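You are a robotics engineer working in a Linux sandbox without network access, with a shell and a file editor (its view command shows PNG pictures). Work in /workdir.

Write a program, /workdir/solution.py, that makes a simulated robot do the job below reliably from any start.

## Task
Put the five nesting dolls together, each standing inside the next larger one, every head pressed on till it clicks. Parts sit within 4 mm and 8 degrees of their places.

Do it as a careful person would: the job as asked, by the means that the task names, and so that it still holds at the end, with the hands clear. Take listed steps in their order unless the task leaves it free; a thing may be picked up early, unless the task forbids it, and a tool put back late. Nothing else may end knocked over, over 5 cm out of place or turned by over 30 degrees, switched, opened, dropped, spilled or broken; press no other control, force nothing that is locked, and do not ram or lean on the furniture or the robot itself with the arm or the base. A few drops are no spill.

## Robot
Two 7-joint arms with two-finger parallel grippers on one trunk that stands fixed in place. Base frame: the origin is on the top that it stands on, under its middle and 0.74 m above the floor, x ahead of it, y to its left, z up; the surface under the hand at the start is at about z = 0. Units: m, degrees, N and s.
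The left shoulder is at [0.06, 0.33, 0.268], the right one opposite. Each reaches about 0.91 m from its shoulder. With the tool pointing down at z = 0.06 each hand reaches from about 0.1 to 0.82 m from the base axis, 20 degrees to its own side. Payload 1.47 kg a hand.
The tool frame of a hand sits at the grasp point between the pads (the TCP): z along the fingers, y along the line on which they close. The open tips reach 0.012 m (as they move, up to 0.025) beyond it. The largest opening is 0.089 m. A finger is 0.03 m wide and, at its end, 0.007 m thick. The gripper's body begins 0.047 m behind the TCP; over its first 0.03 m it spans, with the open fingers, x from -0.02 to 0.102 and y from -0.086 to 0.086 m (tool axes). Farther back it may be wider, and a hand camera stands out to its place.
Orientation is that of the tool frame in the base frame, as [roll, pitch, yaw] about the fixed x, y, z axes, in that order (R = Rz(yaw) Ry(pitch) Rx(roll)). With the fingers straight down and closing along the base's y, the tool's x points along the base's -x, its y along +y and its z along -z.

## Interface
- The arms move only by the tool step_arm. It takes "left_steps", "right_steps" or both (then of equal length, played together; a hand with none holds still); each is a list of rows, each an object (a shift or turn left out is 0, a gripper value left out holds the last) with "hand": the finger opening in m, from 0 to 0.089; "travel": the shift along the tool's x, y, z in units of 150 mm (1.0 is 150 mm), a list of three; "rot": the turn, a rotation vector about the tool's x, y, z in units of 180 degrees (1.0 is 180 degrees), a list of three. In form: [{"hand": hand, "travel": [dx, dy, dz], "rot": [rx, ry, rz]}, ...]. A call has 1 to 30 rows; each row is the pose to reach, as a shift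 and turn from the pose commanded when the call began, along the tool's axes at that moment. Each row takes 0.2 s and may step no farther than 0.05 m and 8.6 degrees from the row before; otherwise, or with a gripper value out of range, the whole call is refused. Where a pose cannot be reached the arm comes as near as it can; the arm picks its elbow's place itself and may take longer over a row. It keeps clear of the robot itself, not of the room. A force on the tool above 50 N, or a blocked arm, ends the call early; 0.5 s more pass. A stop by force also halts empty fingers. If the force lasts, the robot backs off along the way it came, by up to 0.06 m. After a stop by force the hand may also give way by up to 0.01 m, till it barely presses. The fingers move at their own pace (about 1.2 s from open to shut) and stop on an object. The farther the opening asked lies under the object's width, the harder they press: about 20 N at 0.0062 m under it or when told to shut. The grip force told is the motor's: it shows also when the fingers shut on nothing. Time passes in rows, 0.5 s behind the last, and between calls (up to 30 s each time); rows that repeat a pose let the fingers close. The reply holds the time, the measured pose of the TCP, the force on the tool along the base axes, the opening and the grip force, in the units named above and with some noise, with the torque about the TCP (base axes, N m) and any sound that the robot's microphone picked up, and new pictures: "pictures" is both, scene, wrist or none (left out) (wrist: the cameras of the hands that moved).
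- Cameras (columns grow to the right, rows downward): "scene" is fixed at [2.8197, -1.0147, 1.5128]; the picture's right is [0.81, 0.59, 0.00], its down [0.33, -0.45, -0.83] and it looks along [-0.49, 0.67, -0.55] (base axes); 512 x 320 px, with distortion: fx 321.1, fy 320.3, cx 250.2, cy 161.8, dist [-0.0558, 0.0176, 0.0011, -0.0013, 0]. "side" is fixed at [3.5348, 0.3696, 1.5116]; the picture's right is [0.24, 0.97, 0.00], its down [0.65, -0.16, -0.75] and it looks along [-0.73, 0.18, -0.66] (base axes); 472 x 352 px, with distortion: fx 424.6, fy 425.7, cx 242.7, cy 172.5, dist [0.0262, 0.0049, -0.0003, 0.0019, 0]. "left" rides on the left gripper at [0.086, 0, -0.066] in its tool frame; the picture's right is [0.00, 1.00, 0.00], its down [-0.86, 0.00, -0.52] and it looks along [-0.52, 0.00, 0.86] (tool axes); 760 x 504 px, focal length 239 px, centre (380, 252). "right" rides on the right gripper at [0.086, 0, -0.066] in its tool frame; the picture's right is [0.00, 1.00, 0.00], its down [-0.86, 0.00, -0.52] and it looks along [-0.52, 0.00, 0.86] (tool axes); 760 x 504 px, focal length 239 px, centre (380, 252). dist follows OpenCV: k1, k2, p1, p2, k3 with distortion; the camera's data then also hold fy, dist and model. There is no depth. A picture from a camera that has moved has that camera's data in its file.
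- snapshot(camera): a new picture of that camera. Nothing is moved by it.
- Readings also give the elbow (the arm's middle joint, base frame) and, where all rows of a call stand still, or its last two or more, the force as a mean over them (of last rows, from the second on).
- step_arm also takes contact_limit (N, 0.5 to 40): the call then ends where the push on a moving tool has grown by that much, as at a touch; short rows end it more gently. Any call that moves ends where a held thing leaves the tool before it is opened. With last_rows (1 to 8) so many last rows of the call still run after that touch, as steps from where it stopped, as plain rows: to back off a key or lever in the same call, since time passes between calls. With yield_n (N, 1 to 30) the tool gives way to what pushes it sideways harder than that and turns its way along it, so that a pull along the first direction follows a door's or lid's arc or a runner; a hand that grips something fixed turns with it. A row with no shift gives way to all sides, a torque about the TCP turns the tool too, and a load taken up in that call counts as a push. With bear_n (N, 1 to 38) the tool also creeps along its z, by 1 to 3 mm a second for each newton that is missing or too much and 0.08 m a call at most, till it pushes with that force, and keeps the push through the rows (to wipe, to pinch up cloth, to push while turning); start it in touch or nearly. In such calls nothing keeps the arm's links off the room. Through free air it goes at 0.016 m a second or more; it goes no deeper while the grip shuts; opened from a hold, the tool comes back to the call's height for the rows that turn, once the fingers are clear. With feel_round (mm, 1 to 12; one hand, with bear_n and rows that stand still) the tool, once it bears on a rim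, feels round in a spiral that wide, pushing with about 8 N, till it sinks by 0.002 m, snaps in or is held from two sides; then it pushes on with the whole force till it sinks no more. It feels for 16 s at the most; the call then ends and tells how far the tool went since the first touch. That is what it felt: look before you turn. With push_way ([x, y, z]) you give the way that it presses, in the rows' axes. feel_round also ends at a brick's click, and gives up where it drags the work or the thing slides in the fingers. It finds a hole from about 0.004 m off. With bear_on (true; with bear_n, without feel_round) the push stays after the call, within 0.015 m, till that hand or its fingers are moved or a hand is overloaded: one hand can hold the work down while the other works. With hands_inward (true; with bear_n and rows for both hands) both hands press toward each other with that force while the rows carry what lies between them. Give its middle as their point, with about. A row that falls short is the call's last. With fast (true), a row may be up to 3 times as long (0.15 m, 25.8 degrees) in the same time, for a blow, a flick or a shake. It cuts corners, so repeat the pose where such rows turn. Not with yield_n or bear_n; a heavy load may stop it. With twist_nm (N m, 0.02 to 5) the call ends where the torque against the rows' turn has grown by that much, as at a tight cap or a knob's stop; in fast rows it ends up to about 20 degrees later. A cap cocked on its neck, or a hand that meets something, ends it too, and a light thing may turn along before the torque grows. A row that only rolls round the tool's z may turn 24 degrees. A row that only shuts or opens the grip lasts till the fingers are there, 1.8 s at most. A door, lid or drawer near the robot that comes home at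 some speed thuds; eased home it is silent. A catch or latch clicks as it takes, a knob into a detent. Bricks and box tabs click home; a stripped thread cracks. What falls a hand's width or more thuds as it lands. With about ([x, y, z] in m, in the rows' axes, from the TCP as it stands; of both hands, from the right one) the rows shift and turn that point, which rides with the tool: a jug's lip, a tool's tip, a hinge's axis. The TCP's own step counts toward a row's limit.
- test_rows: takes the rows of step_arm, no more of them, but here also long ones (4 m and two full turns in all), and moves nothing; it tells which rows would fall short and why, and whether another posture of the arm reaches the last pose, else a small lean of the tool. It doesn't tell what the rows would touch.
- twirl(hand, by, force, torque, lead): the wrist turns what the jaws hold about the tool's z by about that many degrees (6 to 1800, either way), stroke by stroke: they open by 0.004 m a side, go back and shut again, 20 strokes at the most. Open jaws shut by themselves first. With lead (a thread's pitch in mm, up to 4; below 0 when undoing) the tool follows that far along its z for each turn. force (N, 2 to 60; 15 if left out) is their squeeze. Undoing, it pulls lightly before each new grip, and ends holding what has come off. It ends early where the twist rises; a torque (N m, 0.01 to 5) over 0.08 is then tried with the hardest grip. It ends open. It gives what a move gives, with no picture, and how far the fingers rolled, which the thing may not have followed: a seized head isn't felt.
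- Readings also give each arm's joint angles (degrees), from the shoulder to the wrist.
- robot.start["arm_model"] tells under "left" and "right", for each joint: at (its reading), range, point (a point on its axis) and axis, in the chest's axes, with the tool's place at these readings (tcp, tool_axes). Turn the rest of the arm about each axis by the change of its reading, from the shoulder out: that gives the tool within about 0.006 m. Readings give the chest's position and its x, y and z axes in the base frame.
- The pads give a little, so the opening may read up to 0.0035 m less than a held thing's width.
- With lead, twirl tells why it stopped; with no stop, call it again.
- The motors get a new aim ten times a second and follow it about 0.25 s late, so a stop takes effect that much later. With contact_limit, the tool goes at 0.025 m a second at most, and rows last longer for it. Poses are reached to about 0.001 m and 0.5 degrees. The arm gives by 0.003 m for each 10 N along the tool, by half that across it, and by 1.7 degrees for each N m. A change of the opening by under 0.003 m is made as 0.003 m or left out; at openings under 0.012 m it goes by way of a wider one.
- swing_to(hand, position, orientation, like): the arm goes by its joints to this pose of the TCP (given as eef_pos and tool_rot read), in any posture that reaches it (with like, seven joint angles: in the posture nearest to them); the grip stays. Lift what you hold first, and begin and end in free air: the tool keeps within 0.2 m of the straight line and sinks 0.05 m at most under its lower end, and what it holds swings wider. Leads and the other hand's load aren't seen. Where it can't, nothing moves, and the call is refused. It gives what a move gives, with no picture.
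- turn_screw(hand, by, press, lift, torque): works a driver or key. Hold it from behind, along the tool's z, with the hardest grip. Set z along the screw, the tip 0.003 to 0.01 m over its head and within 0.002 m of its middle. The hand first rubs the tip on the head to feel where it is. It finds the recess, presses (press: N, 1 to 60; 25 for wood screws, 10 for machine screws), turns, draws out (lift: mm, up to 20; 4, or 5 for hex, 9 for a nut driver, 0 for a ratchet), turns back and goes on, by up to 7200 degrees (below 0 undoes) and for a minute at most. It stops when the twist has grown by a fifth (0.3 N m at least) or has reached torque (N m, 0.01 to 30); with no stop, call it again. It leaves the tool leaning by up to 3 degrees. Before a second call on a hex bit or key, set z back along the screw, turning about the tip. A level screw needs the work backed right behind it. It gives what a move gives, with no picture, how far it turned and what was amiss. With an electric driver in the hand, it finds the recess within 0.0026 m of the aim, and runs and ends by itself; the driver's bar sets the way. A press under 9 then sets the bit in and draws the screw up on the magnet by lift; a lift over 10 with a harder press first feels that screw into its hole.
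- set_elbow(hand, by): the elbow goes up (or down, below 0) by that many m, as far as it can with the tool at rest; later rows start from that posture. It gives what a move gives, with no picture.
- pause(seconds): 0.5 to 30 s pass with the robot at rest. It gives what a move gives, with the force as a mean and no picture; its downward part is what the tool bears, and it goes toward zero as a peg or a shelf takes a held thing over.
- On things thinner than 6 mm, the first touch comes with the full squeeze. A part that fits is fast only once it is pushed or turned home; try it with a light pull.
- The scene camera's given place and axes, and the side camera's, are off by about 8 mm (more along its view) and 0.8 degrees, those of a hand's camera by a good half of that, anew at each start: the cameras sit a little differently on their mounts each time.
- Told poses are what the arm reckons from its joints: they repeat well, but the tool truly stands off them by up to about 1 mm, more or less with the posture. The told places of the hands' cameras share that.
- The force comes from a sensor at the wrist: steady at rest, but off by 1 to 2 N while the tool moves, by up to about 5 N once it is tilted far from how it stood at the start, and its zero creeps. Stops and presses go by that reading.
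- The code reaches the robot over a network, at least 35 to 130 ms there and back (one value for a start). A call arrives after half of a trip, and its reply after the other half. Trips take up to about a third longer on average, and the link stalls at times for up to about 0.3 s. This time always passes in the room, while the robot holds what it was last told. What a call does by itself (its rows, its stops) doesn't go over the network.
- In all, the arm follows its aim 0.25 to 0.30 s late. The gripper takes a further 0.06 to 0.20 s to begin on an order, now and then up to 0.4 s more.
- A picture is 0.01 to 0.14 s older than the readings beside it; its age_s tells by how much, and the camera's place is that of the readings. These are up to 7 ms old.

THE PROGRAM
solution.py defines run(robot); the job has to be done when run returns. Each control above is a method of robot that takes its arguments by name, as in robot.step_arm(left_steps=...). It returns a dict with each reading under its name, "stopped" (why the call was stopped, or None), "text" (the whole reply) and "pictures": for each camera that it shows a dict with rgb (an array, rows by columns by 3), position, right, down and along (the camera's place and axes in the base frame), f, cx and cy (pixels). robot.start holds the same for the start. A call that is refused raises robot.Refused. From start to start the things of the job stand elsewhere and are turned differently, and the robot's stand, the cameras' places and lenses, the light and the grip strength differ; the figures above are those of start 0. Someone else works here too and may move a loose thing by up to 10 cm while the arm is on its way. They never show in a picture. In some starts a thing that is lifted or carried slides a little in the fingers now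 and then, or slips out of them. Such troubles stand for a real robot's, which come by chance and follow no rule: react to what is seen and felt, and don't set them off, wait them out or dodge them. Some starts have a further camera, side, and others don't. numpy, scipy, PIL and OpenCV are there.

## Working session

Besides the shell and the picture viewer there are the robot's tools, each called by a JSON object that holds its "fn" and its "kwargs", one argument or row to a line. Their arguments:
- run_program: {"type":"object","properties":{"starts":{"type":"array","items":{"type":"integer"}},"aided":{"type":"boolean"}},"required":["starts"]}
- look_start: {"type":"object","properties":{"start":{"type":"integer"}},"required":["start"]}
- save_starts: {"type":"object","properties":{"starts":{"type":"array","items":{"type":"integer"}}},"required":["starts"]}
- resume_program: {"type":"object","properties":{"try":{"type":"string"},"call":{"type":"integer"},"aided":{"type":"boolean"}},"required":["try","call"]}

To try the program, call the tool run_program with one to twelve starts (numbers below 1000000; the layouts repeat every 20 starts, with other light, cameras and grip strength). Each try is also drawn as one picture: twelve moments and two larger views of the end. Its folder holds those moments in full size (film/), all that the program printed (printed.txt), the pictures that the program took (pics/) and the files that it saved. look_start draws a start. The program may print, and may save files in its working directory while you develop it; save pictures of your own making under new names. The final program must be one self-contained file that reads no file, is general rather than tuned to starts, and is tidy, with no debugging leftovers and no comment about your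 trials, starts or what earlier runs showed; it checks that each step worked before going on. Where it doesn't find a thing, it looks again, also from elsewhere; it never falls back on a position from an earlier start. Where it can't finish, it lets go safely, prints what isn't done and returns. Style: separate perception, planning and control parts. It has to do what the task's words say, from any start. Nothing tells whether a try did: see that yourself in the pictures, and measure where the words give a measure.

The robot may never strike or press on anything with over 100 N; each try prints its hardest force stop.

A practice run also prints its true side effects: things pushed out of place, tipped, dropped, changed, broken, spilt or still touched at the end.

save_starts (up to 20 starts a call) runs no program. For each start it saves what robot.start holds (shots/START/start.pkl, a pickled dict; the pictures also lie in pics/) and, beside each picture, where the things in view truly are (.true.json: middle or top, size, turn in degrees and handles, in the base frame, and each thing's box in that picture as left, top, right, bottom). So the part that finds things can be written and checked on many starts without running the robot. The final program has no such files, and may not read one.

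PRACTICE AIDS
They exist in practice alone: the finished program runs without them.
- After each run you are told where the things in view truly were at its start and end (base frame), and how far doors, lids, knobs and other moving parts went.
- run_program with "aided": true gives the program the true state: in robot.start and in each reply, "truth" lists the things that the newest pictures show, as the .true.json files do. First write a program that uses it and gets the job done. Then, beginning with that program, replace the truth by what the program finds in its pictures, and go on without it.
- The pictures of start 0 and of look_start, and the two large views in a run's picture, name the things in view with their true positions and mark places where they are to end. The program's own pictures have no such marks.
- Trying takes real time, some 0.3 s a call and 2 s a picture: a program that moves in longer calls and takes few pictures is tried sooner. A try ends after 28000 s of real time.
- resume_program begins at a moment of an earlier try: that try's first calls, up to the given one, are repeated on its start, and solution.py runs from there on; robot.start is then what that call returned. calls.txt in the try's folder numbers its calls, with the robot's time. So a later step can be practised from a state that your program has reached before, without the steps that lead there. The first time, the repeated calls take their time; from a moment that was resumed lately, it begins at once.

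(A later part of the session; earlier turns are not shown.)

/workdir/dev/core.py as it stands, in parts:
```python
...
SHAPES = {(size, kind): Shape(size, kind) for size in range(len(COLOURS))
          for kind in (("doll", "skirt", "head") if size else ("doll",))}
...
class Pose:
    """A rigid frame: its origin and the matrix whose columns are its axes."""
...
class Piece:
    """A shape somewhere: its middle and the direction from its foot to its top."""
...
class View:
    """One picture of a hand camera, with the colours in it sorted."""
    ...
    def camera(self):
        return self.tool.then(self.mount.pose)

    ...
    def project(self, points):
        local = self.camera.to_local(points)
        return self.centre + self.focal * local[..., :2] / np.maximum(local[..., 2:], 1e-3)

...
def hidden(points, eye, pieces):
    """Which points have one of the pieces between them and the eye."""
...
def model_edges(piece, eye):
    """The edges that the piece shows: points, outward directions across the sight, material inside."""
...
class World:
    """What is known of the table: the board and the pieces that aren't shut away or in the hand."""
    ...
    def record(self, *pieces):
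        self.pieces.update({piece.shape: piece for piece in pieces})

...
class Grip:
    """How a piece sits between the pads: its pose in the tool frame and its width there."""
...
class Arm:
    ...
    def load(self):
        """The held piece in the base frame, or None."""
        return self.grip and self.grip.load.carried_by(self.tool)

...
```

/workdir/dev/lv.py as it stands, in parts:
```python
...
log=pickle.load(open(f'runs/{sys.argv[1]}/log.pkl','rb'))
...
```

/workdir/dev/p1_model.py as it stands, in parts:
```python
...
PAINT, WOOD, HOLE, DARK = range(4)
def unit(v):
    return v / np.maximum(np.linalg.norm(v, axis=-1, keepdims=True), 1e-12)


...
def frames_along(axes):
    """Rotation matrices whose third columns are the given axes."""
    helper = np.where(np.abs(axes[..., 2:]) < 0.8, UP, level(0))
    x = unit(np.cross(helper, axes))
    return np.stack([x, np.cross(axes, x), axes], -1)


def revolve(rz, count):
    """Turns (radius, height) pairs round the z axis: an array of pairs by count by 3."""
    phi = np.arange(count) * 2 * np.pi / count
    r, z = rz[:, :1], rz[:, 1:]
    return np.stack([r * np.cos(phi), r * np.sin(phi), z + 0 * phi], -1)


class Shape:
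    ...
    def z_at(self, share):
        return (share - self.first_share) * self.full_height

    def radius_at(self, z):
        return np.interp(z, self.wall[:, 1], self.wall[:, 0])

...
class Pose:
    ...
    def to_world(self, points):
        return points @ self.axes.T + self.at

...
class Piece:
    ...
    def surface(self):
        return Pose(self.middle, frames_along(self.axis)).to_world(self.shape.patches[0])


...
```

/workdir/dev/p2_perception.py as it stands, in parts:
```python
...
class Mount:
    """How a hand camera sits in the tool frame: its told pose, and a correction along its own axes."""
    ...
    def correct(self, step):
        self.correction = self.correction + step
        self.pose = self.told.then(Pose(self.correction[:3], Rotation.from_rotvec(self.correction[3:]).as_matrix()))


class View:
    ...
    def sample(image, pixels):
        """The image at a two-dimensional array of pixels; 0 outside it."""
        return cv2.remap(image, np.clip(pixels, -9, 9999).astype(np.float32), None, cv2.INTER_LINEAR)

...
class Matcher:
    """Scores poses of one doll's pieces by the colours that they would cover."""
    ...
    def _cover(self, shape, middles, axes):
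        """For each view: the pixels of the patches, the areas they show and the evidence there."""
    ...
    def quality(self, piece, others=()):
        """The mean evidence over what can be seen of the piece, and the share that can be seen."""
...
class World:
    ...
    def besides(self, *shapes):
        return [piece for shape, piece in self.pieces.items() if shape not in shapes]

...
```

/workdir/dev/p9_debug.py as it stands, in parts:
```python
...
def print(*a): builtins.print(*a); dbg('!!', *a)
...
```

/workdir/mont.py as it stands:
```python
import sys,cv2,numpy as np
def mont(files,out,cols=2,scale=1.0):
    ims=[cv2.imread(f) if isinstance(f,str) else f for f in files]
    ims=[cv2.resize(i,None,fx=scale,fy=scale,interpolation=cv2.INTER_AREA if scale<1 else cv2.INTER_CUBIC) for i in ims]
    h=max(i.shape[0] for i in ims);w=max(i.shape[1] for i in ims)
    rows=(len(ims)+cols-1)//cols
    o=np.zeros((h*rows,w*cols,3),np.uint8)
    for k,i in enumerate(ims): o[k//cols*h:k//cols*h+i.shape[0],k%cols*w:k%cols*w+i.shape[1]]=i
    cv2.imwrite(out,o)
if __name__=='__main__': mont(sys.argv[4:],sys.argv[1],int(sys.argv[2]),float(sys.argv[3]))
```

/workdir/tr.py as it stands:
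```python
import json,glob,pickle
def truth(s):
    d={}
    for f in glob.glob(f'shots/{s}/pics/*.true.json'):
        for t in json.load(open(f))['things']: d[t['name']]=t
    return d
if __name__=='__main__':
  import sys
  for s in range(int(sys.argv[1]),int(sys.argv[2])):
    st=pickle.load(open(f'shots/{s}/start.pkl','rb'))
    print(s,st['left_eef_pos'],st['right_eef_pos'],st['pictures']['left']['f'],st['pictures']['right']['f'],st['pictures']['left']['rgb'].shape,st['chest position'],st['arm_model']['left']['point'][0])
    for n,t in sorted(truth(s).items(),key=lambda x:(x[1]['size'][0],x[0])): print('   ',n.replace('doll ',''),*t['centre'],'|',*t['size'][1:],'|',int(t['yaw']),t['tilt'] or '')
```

```bash
cd /workdir && cat > dev/rp.py <<'EOF'
"""Offline replay helpers."""
import sys, pickle, glob, os, cv2, numpy as np
sys.path.insert(0,'/workdir/dev'); sys.path.insert(0,'/workdir')
from core import *
from mont import mont
np.set_printoptions(precision=1, suppress=True, linewidth=200)
class M:
    def __init__(s,p): s.pose=Pose(*p)
def up(t): return Piece(SHAPES[t[0]],t[1],t[2])
class Run:
    def __init__(s,name):
        s.dir='/workdir/runs/'+name
        s.log=pickle.load(open(s.dir+'/log.pkl','rb'))
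        s.files=sorted([f for f in glob.glob(s.dir+'/pics/*.png') if not os.path.basename(f).startswith('000')],key=lambda f:int(os.path.basename(f).split('_')[0]))
        s.ns=[e['n'] for e in s.log]
    def idx(s,n): return max(i for i,m in enumerate(s.ns) if m<=n)
    def rgb(s,i): return cv2.imread(s.files[i])[...,::-1].copy()
    def view(s,i):
        e=s.log[i];h=e['h'];r=e['r']
        tool=Pose(np.array(r[h+'_eef_pos']),Rotation.from_euler('xyz',r[h+'_tool_rot'],degrees=True).as_matrix())
        last=[x for x in s.log if x['h']==h][-1]
        v=View(dict(e['pic'],rgb=s.rgb(i)),M(last['mount']),tool,r[h+'_width']); v.rgb=s.rgb(i); return v
    def world(s,i):
        e=s.log[i]; w=World(Pose(*e['board'])); w.closed=e['closed']; w.record(*map(up,e['pieces'])); return w
    def grip(s,i):
        g=s.log[i]['grip']; return g and Grip(up(g[0]),g[1])
    def truth(s,i): return {t['name']:t for t in s.log[i]['r'].get('truth') or []}
def draw(v,pieces,around=None,half=60,z=5):
    im=v.rgb[...,::-1].copy()
    if around is None: x0=y0=0
    else:
        c=v.project(around).astype(int); x0=int(np.clip(c[0]-half,0,760-2*half)); y0=int(np.clip(c[1]-half,0,504-2*half)); im=im[y0:y0+2*half,x0:x0+2*half]
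    im=cv2.resize(im,None,fx=z,fy=z,interpolation=cv2.INTER_CUBIC)
    for p in pieces:
        pts,_,_=model_edges(p,v.camera.at)
        pts=pts[~hidden(pts,v.camera.at,[p])]
        for q in v.project(pts): cv2.circle(im,tuple(((q-(x0,y0)+0.5)*z).astype(int).tolist()),1,(255,0,255),-1)
    return im
def f(p): return p and f'{p.shape.name}{p.middle*1e3} t{p.tilt:.1f}'
EOF
cat > /tmp/a.py <<'EOF'
from rp import *
R=Run('008_start13'); print(len(R.log),len(R.files),R.ns[:50])
ims=[]
for n in (95,98,110,113,120,123):
    i=R.idx(n); v=R.view(i); w=R.world(i)
    c=w.pieces[SHAPES[1,'skirt']].middle if n>100 else w.pieces[SHAPES[0,'doll']].middle
    ims.append(draw(v,[],c+(0,0,.01),60,4))
mont(ims,'/workdir/v/a.png',3)
mont([R.files[R.idx(n)] for n in (32,35,120,123)],'/workdir/v/b.png',2)
EOF
PYTHONPATH=dev python3 /tmp/a.py; tail -3 runs/008_start13/log.txt
```

```text
!! Looking again: the yellow skirt doesn't stay where it was seen.
!! Not done: the yellow doll isn't filled and closed, the green doll isn't filled and closed, the blue doll isn't filled and closed, the red doll isn't filled and closed.
real 3433 cpu 632 pictures 532Traceback (most recent call last):
  File "/tmp/a.py", line 1, in <module>
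    from rp import *
  File "/workdir/dev/rp.py", line 2, in <module>
    import sys, pickle, glob, os, cv2, numpy as np
ModuleNotFoundError: No module named 'cv2'
```

View /workdir/v/a.png

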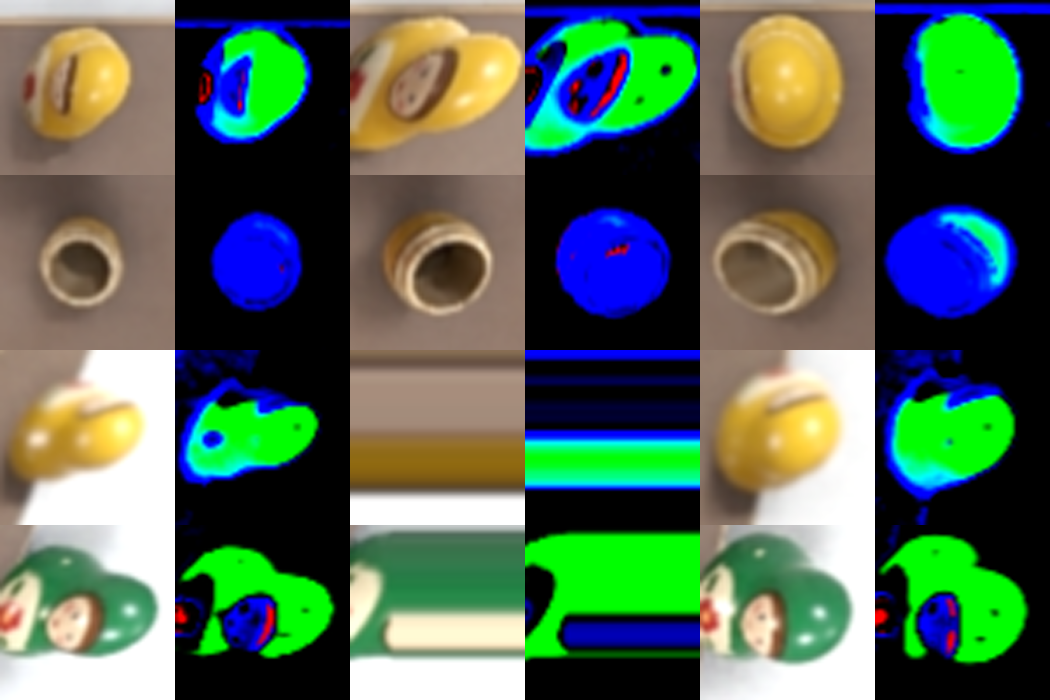

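View /workdir/v/b.png

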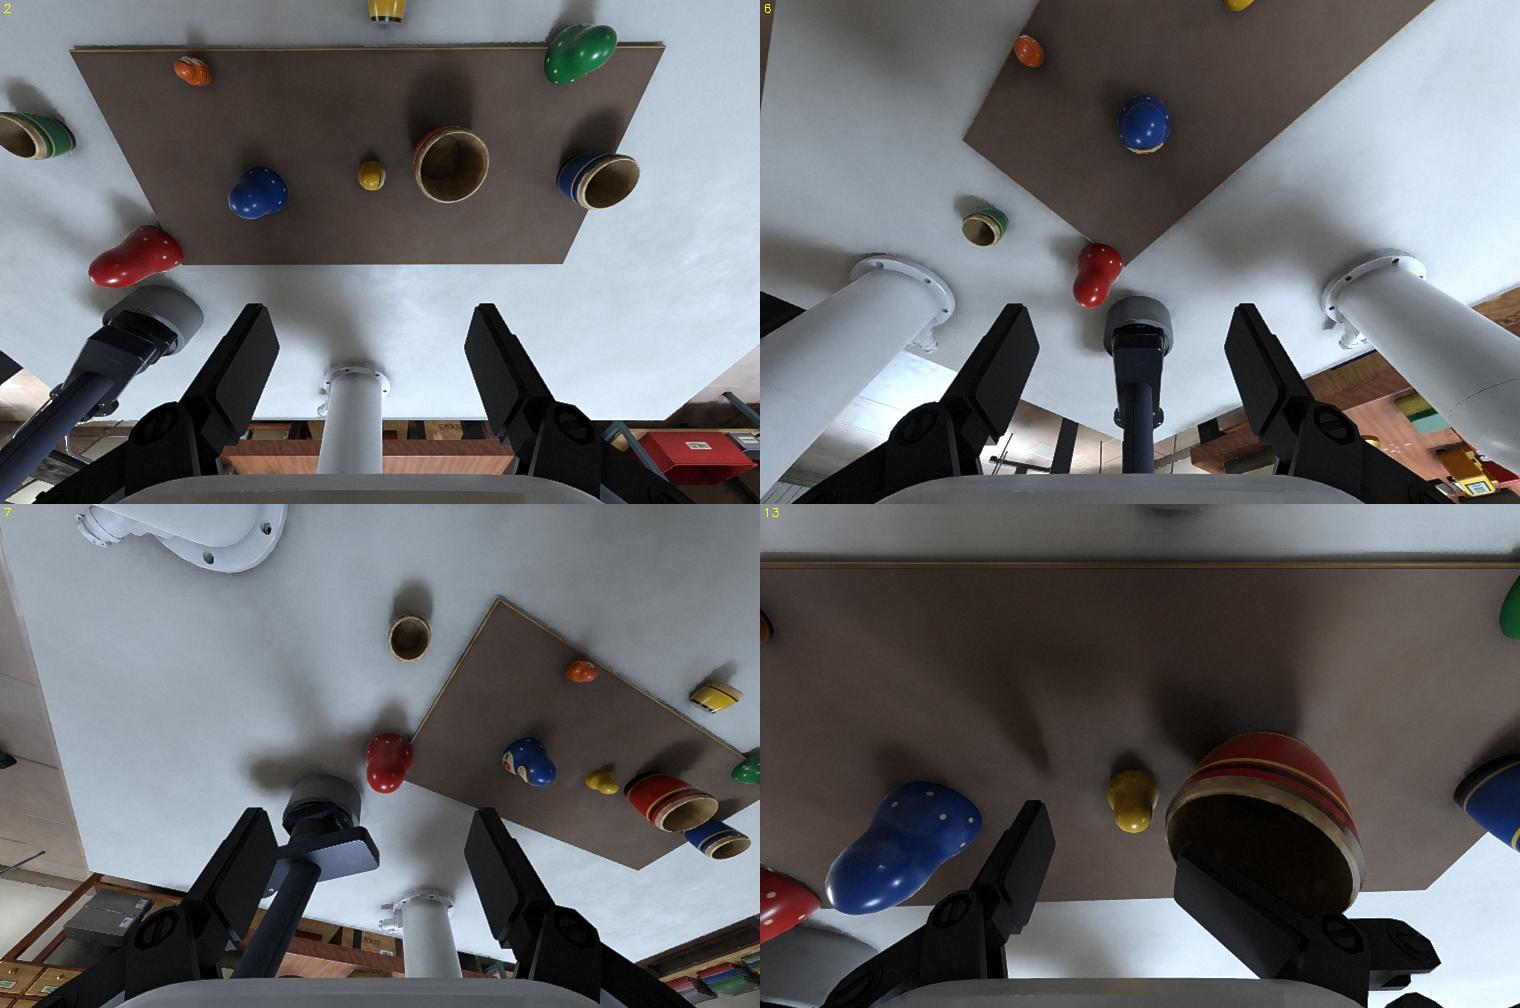

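```bash
cd /workdir && echo $PYTHONPATH; cat > py <<'EOF'
#!/bin/sh
PYTHONPATH=/workdir/dev:$PYTHONPATH exec python3 "$@"
EOF
chmod +x py; ./py /tmp/a.py
```

```text
532 532 [5, 8, 11, 14, 17, 20, 23, 26, 29, 32, 35, 38, 41, 44, 47, 50, 53, 56, 59, 62, 65, 68, 71, 74, 78, 81, 84, 87, 90, 95, 98, 104, 110, 113, 120, 123, 126, 129, 132, 135, 138, 141, 144, 148, 151, 154, 157, 160, 163, 166]
```

View /workdir/v/a.png

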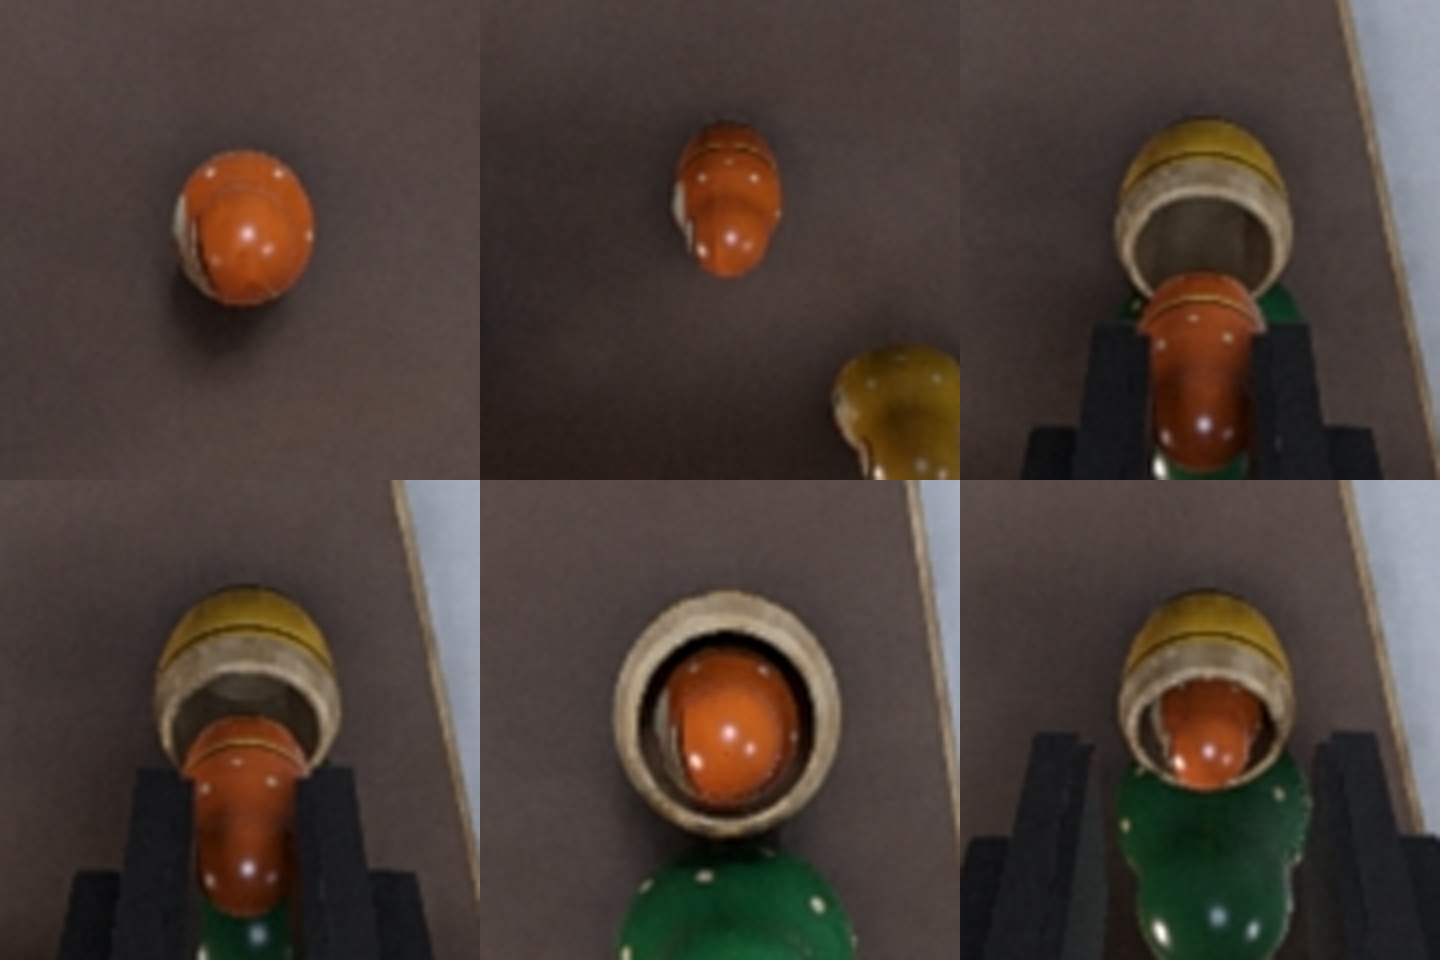

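View /workdir/v/b.png

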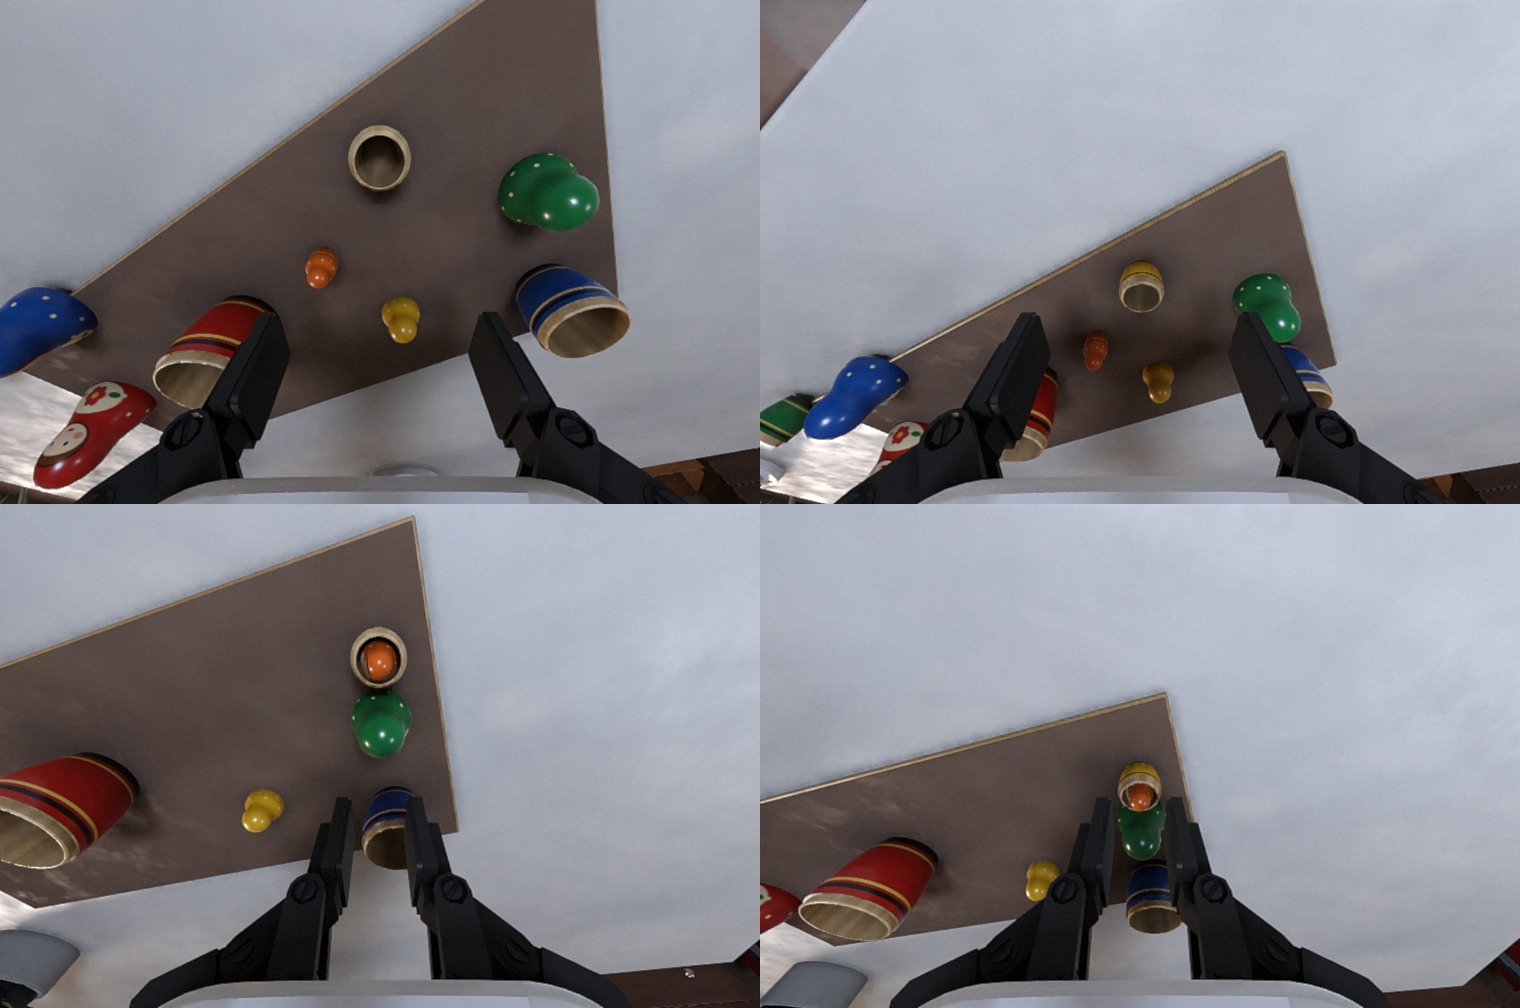

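```bash
cd /workdir && cat dev/lv.py dev/t1.py dev/t3.py; ls runs/007_start10 runs/006_start0/pics | head -40; python3 - <<'EOF'
import pickle
c=pickle.load(open('/workdir/runs/008_start13/log.pkl','rb'))
print(c[5]['r']['truth'][:3])
EOF
```

```text
import sys,pickle,cv2
sys.path.insert(0,'.')
from mont import mont
# lv.py run out cols scale crop(x0,y0,x1,y1 or -) idx...
log=pickle.load(open(f'runs/{sys.argv[1]}/log.pkl','rb'))
ims=[]
for i in sys.argv[6:]:
    tag,h,r=log[int(i)]
    for c,p in r['pictures'].items():
        im=p['rgb'][...,::-1]
        if sys.argv[5]!='-':
            x0,y0,x1,y1=map(int,sys.argv[5].split(','));im=im[y0:y1,x0:x1]
        im=im.copy();cv2.putText(im,i,(3,12),0,0.4,(0,255,255));ims.append(im)
mont(ims,sys.argv[2],int(sys.argv[3]),float(sys.argv[4]))
import sys,pickle,time,glob
exec(open('dev/p1_model.py').read()+open('dev/p2_perception.py').read())
np.set_printoptions(precision=1,suppress=True,linewidth=200)
def tp(r,h): return Pose(np.array(r[h+'_eef_pos']),Rotation.from_euler('xyz',r[h+'_tool_rot'],degrees=True).as_matrix())
def mkview(r,h,m): return View(r['pictures'][h],m,tp(r,h),r[h+'_width'])
def mkmount(r,h): return Mount(r['pictures'][h],tp(r,h))
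def tname(s): return 'orange baby doll' if s.size==0 else f'{COLOURS[s.size]} doll {s.kind}'
if __name__=='__main__':
  out={}
  for d in sorted(glob.glob('runs/006*')):
    log=pickle.load(open(d+'/log.pkl','rb'));m=mkmount(log[2][2],log[2][1])
    V=[mkview(r,h,m) for tag,h,r in log if tag in('survey','cal')]
    tr={t['name']:t for tag,h,r in log for t in r['truth']}
    t0=time.time();P=[]
    for size in range(4,-1,-1): P+=find_pieces(size,('doll','skirt','head') if size else('doll',),V[:3],P)
    t1=time.time();P=calibrate(m,P,V)
    print(d,len(P),'t %.1f %.1f'%(t1-t0,time.time()-t1),m.correction[:3]*1e3,np.degrees(m.correction[3:]))
    for p in P:
        t=tr.get(tname(p.shape))
        if not t or np.abs(p.middle-t['centre']).max()>0.003 or abs(p.tilt-t['tilt'])>4: print('  ',p.shape.name,(p.middle-t['centre'])*1e3 if t else p.middle*1e3,'%.1f'%p.tilt,t and t['tilt'],'low %.1f'%(p.lowest*1e3),'q %.2f'%Matcher(p.shape.size,V[:3]).quality(p,[o for o in P if o is not p])[0])
    out[d]=(m.correction,[((p.shape.size,p.shape.kind),p.middle,p.axis) for p in P])
  pickle.dump(out,open('dev/cal.pkl','wb'))
import sys,pickle,time;sys.path[:0]=['.','dev']
from core import *
from tr import truth
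class R:pass
for s in range(20):
    r=R();r.start=pickle.load(open(f'shots/{s}/start.pkl','rb'));j=Job(r);t0=time.time();b=find_board([a.last_view() for a in j.arms]);t=truth(s)['brown work board']
    print(s,b and (np.round((b.at-t['centre'])*1e3)[:2].tolist(),round((bearing(b.axes[:,0])-t['yaw']+90)%180-90,1)),end='; ')
print(time.time()-t0)
runs/006_start0/pics:
000_left.json
000_left.png
000_right.json
000_right.png
000_scene.json
000_scene.png
000_side.json
000_side.png
004_right.json
004_right.png
005_right.json
005_right.png
006_right.json
006_right.png
007_right.json
007_right.png
009_right.json
009_right.png
010_right.json
010_right.png
012_right.json
012_right.png
013_right.json
013_right.png
015_right.json
015_right.png
016_right.json
016_right.png

runs/007_start10:
calls.txt
film
film.png
log.pkl
log.txt
pics
printed.txt
solution.py
[{'name': 'red doll skirt', 'centre': [0.403, -0.092, 0.036], 'size': [0.06, 0.06, 0.057], 'yaw': 171.0, 'tilt': 0, 'foot_top_z': [0.007, 0.064]}, {'name': 'blue doll skirt', 'centre': [0.491, -0.301, 0.029], 'size': [0.05, 0.05, 0.044], 'yaw': 135.0, 'tilt': 0, 'foot_top_z': [0.007, 0.052]}, {'name': 'green doll skirt', 'centre': [0.285, 0.15, 0.021], 'size': [0.039, 0.039, 0.034], 'yaw': -10.0, 'tilt': 16, 'foot_top_z': [-0.003, 0.045]}]
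```

```bash
cd /workdir && cat > dev/ds.py <<'EOF'
from rp import *
def tp(r,h): return Pose(np.array(r[h+'_eef_pos']),Rotation.from_euler('xyz',r[h+'_tool_rot'],degrees=True).as_matrix())
def sets():
    cal=pickle.load(open('/workdir/dev/cal.pkl','rb'))
    for d,(corr,P) in cal.items():
        log=pickle.load(open('/workdir/'+d+'/log.pkl','rb')); h=log[2][1]
        m=Mount(log[2][2]['pictures'][h],tp(log[2][2],h)); m.correct(corr)
        V=[]
        for tag,hh,r in log:
            if hh==h and h in (r.get('pictures') or {}):
                v=View(r['pictures'][h],m,tp(r,h),r[h+'_width']); v.rgb=r['pictures'][h]['rgb']; v.tag=tag; V.append(v)
        yield d,V,[up(p) for p in P]
    R=Run('008_start13'); yield '008',[R.view(i) for i in range(11)],R.world(10).besides()
EOF
cat > /tmp/a.py <<'EOF'
from ds import *
np.set_printoptions(precision=2)
rows=[]
for d,V,P in sets():
    print(d,len(V),[getattr(v,'tag','') for v in V][9:])
    for p in P:
        others=[o for o in P if o is not p]
        for vi,v in enumerate(V):
            m=Matcher(p.shape.size,[v])
            (_,pix,shown,votes),=m._cover(p.shape,p.middle[None],p.axis[None])
            w=(shown*~hidden(p.surface(),v.camera.at,others)*v.sample(v.open,pix))[0]
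            mat=p.shape.patches[2]
            val=v.image.max(2)
            for k in range(4):
                ww=w*(mat==k)
                if ww.sum()>60:
                    rows.append((p.shape.name,k,[ (ww*v.sample(im,pix)[0]).sum()/ww.sum() for im in (v.paints[p.shape.size],v.wood,v.hollow,v.plain,val)]+[(ww*votes[0]).sum()/ww.sum()]))
for name in sorted({r[0] for r in rows}):
    for k in range(4):
        a=np.array([r[2] for r in rows if r[0]==name and r[1]==k])
        if len(a)>3: print(f'{name:13s}',['PAINT','WOOD ','HOLE ','DARK '][k],len(a),*[np.percentile(a[:,j],[3,50,97]) for j in range(6)])
EOF
./py /tmp/a.py
```

```text
runs/006_start0 10 ['cal']
runs/006_start14 10 ['cal']
runs/006_start15 10 ['cal']
runs/006_start19 10 ['cal']
runs/006_start7 10 ['cal']
runs/006_start9 10 ['cal']
008 11 ['', '']
blue head     PAINT 69 [0.51 0.86 0.95] [0.   0.02 0.11] [0.   0.   0.02] [0.05 0.11 0.34] [0.27 0.5  0.67] [0.31 0.78 0.92]
blue skirt    PAINT 64 [0.03 0.63 0.77] [0.   0.   0.04] [0.   0.   0.03] [0.22 0.37 0.94] [0.19 0.31 0.42] [-0.73  0.34  0.6 ]
blue skirt    WOOD  63 [0. 0. 0.] [0.39 0.85 0.94] [0.11 0.28 0.44] [0.05 0.15 0.61] [0.39 0.68 0.83] [-0.01  0.49  0.63]
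blue skirt    HOLE  63 [0. 0. 0.] [0.43 0.99 1.  ] [0.4  0.87 1.  ] [0.   0.   0.57] [0.19 0.32 0.44] [-0.06  0.86  1.  ]
green head    PAINT 63 [0.47 0.93 0.99] [0.   0.   0.17] [0.   0.   0.06] [0.01 0.07 0.43] [0.32 0.4  0.69] [0.13 0.87 0.97]
green skirt   PAINT 43 [0.05 0.58 0.74] [0.   0.   0.07] [0.   0.   0.06] [0.23 0.41 0.9 ] [0.21 0.33 0.47] [-0.69  0.25  0.56]
green skirt   WOOD  37 [0. 0. 0.] [0.25 0.88 0.96] [0.05 0.22 0.38] [0.04 0.11 0.75] [0.36 0.7  0.79] [-0.12  0.56  0.67]
green skirt   HOLE  40 [0. 0. 0.] [0.39 0.99 1.  ] [0.22 0.7  0.83] [0.   0.   0.61] [0.21 0.39 0.48] [-0.27  0.68  0.82]
orange doll   PAINT 70 [0.69 0.88 0.99] [0.   0.04 0.15] [0.  0.  0.1] [0.01 0.07 0.2 ] [0.44 0.76 0.93] [0.55 0.82 0.98]
red head      PAINT 59 [0.12 0.87 0.99] [0.   0.01 0.13] [0.   0.   0.01] [0.01 0.11 0.82] [0.28 0.61 0.76] [-0.53  0.75  0.98]
red skirt     PAINT 65 [0.01 0.59 0.71] [0.   0.04 0.16] [0.   0.02 0.16] [0.03 0.13 0.62] [0.31 0.51 0.7 ] [-0.42  0.46  0.65]
red skirt     WOOD  69 [0. 0. 0.] [0.74 0.91 1.  ] [0.08 0.21 0.4 ] [0.   0.07 0.21] [0.49 0.7  0.82] [0.42 0.6  0.76]
red skirt     HOLE  67 [0. 0. 0.] [0.81 0.98 1.  ] [0.43 0.78 0.99] [0.   0.   0.17] [0.19 0.33 0.51] [0.41 0.75 0.98]
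red skirt     DARK  5 [0.   0.27 0.44] [0.   0.   0.01] [0.   0.   0.01] [0.17 0.37 0.86] [0.1  0.17 0.19] [-0.31 -0.19 -0.  ]
yellow head   PAINT 63 [0.58 0.79 0.95] [0.05 0.19 0.34] [0.01 0.07 0.28] [0.   0.01 0.09] [0.46 0.76 0.94] [0.5  0.77 0.95]
yellow head   HOLE  9 [0.   0.03 0.08] [0.92 0.97 0.99] [0.62 0.66 0.78] [0.   0.   0.01] [0.35 0.37 0.39] [0.57 0.63 0.76]
yellow skirt  PAINT 57 [0.   0.54 0.94] [0.05 0.44 0.98] [0.02 0.43 0.93] [0.   0.   0.04] [0.32 0.49 0.79] [-0.29  0.41  0.94]
yellow skirt  WOOD  64 [0.   0.01 0.12] [0.76 0.96 1.  ] [0.08 0.27 0.47] [0.   0.02 0.13] [0.55 0.66 0.86] [0.4  0.62 0.76]
yellow skirt  HOLE  49 [0.   0.   0.05] [0.85 0.98 1.  ] [0.73 0.95 1.  ] [0.   0.   0.13] [0.21 0.27 0.38] [0.67 0.93 1.  ]
```

```bash
cd /workdir && cat > /tmp/a.py <<'EOF'
from ds import *
np.set_printoptions(precision=2)
tiles=[]
for d,V,P in sets():
    im=np.full((300,520,3),255,np.uint8)
    for p in P:
        others=[o for o in P if o is not p]
        for vi,v in enumerate(V[:9]):
            m=Matcher(p.shape.size,[v])
            (_,pix,shown,votes),=m._cover(p.shape,p.middle[None],p.axis[None])
            w=(shown*~hidden(p.surface(),v.camera.at,others)*v.sample(v.open,pix))[0]
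            mat=p.shape.patches[2]
            hsv=v.sample(cv2.cvtColor(v.image,cv2.COLOR_RGB2HSV),pix)[0]
            for k,col in ((HOLE,(0,0,0)),(WOOD,(255,128,0)),(PAINT,(0,200,230) if p.shape.kind=='head' else (0,0,255) if p.shape.size else (0,128,255))):
                if k==PAINT and p.shape.size>1: continue
                sel=(mat==k)&(w>0.45*w[mat==k].max() if (mat==k).any() else False)
                for h,s,val in hsv[sel][::3]:
                    if h<60:
                        im[int(299-s*299),int(h*5)]=col; im[int(299-s*299),310+int(min(val,1)*200)]=col
    for h in range(0,60,10): im[:,h*5]=200
    im[::30]=200
    tiles.append(im)
mont(tiles,'/workdir/v/a.png',3)
EOF
./py /tmp/a.py
```

```text
(no output)
```

View /workdir/v/a.png

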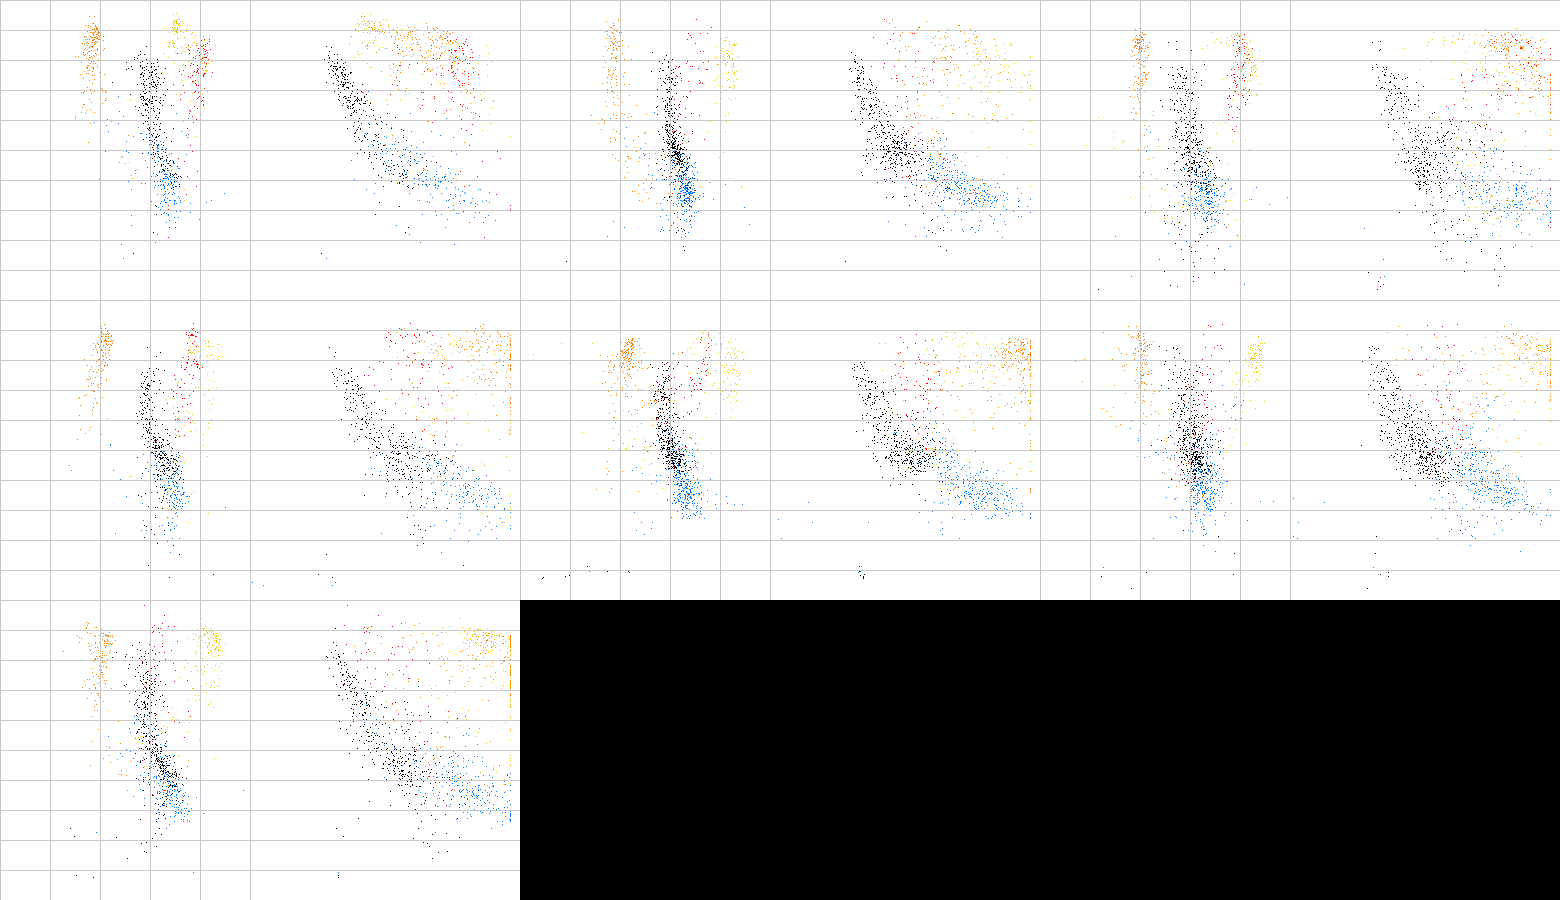

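```bash
cd /workdir && cat > /tmp/a.py <<'EOF'
from ds import *
np.set_printoptions(precision=2)
sh=np.arange(0.01,0.43,0.015)
acc={k:np.zeros((len(sh),4)) for k in range(1,5)}
for d,V,P in sets():
    for p in P:
        if p.shape.kind!='skirt':continue
        s=p.shape; rz=np.array([(s.radius_at(s.z_at(x)),s.z_at(x)) for x in sh])
        fr=Pose(p.foot,frames_along(p.axis)); pts=fr.to_world(revolve(rz,48)); nr=revolve(unit(np.gradient(rz,axis=0))[:,::-1]*(1,-1),48)@fr.axes.T
        for v in V[:9]:
            w=(np.sum(unit(v.camera.at-pts)*nr,-1)>0.45)*v.sample(v.open,v.project(pts))
            for j,im in enumerate((v.paints[s.size],v.plain,v.image.max(2),v.open)): acc[s.size][:,j]+=(w*v.sample(im,v.project(pts))).sum(1)
for i,x in enumerate(sh): print('%.3f'%x,*[acc[k][i,:3]/acc[k][i,3] for k in acc])
R=Run('008_start13'); V=[R.view(R.idx(n)) for n in (32,35)]; w=R.world(R.idx(35)); p=w.pieces[SHAPES[4,'skirt']]
ims=[]
for v in V:
    print(Matcher(4,[v]).quality(p,w.besides(p.shape)))
    ims.append(draw(v,[p],p.middle,80,3)); v.rgb=(np.dstack([v.paints[4],v.wood,v.plain])*v.open[...,None]*255).clip(0,255).astype(np.uint8); ims.append(draw(v,[p],p.middle,80,3))
mont(ims,'/workdir/v/a.png',4,0.8)
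EOF
./py /tmp/a.py
```

```text
0.010 [0.06 0.6  0.28] [0.   0.85 0.21] [0.   1.   0.07] [0.02 0.63 0.12]
0.025 [0.25 0.32 0.26] [0.   0.87 0.17] [0.01 0.99 0.05] [0.18 0.19 0.14]
0.040 [0.59 0.13 0.33] [0.04 0.89 0.17] [0.04 0.96 0.07] [0.06 0.12 0.2 ]
0.055 [0.77 0.09 0.49] [0.07 0.89 0.22] [0.03 0.97 0.12] [0.   0.05 0.3 ]
0.070 [0.82 0.07 0.62] [0.03 0.92 0.28] [0.02 0.97 0.19] [0.   0.11 0.39]
0.085 [0.84 0.06 0.67] [0.1  0.85 0.3 ] [0.02 0.97 0.21] [0.   0.06 0.41]
0.100 [0.84 0.06 0.65] [0.38 0.58 0.27] [0.23 0.77 0.19] [0.1  0.11 0.41]
0.115 [0.83 0.05 0.62] [0.75 0.22 0.25] [0.75 0.25 0.19] [0.77 0.12 0.41]
0.130 [0.84 0.05 0.63] [0.87 0.1  0.24] [0.91 0.09 0.21] [0.99 0.01 0.43]
0.145 [0.84 0.05 0.64] [0.9  0.08 0.25] [0.93 0.07 0.22] [1.   0.   0.45]
0.160 [0.85 0.05 0.65] [0.9  0.07 0.26] [0.94 0.06 0.24] [1.   0.   0.46]
0.175 [0.85 0.05 0.65] [0.9  0.07 0.27] [0.95 0.05 0.25] [1.   0.   0.48]
0.190 [0.85 0.05 0.65] [0.91 0.07 0.27] [0.96 0.04 0.26] [1.   0.   0.49]
0.205 [0.83 0.04 0.63] [0.91 0.07 0.28] [0.96 0.04 0.28] [1.   0.   0.48]
0.220 [0.83 0.04 0.63] [0.92 0.06 0.29] [0.96 0.04 0.29] [1.   0.   0.49]
0.235 [0.83 0.04 0.64] [0.92 0.06 0.3 ] [0.96 0.04 0.3 ] [1.  0.  0.5]
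0.250 [0.83 0.04 0.64] [0.93 0.06 0.3 ] [0.96 0.04 0.31] [1.   0.   0.52]
0.265 [0.84 0.04 0.65] [0.93 0.06 0.31] [0.96 0.04 0.32] [1.   0.   0.53]
0.280 [0.84 0.04 0.66] [0.92 0.07 0.31] [0.96 0.04 0.33] [1.   0.   0.54]
0.295 [0.83 0.04 0.65] [0.86 0.13 0.32] [0.95 0.05 0.32] [0.97 0.02 0.54]
0.310 [0.82 0.04 0.65] [0.62 0.38 0.35] [0.77 0.23 0.31] [0.62 0.15 0.53]
0.325 [0.8  0.04 0.65] [0.18 0.82 0.42] [0.13 0.83 0.36] [0.02 0.06 0.63]
0.340 [0.77 0.04 0.63] [0.02 0.96 0.46] [0.01 0.73 0.48] [0.   0.07 0.7 ]
0.355 [0.73 0.04 0.55] [0.03 0.95 0.35] [0.03 0.94 0.29] [0.05 0.1  0.47]
0.370 [0.68 0.04 0.46] [0.23 0.76 0.24] [0.32 0.68 0.17] [0.47 0.19 0.28]
0.385 [0.62 0.04 0.48] [0.51 0.49 0.24] [0.78 0.22 0.23] [0.92 0.05 0.38]
0.400 [0.6  0.04 0.57] [0.44 0.55 0.31] [0.77 0.23 0.32] [0.88 0.06 0.51]
0.415 [0.51 0.03 0.62] [0.13 0.78 0.41] [0.26 0.73 0.37] [0.27 0.26 0.56]
(np.float64(0.05651895818953288), np.float64(0.9997160383368381))
(np.float64(-0.2507497309390225), np.float64(0.7735713538247504))
```

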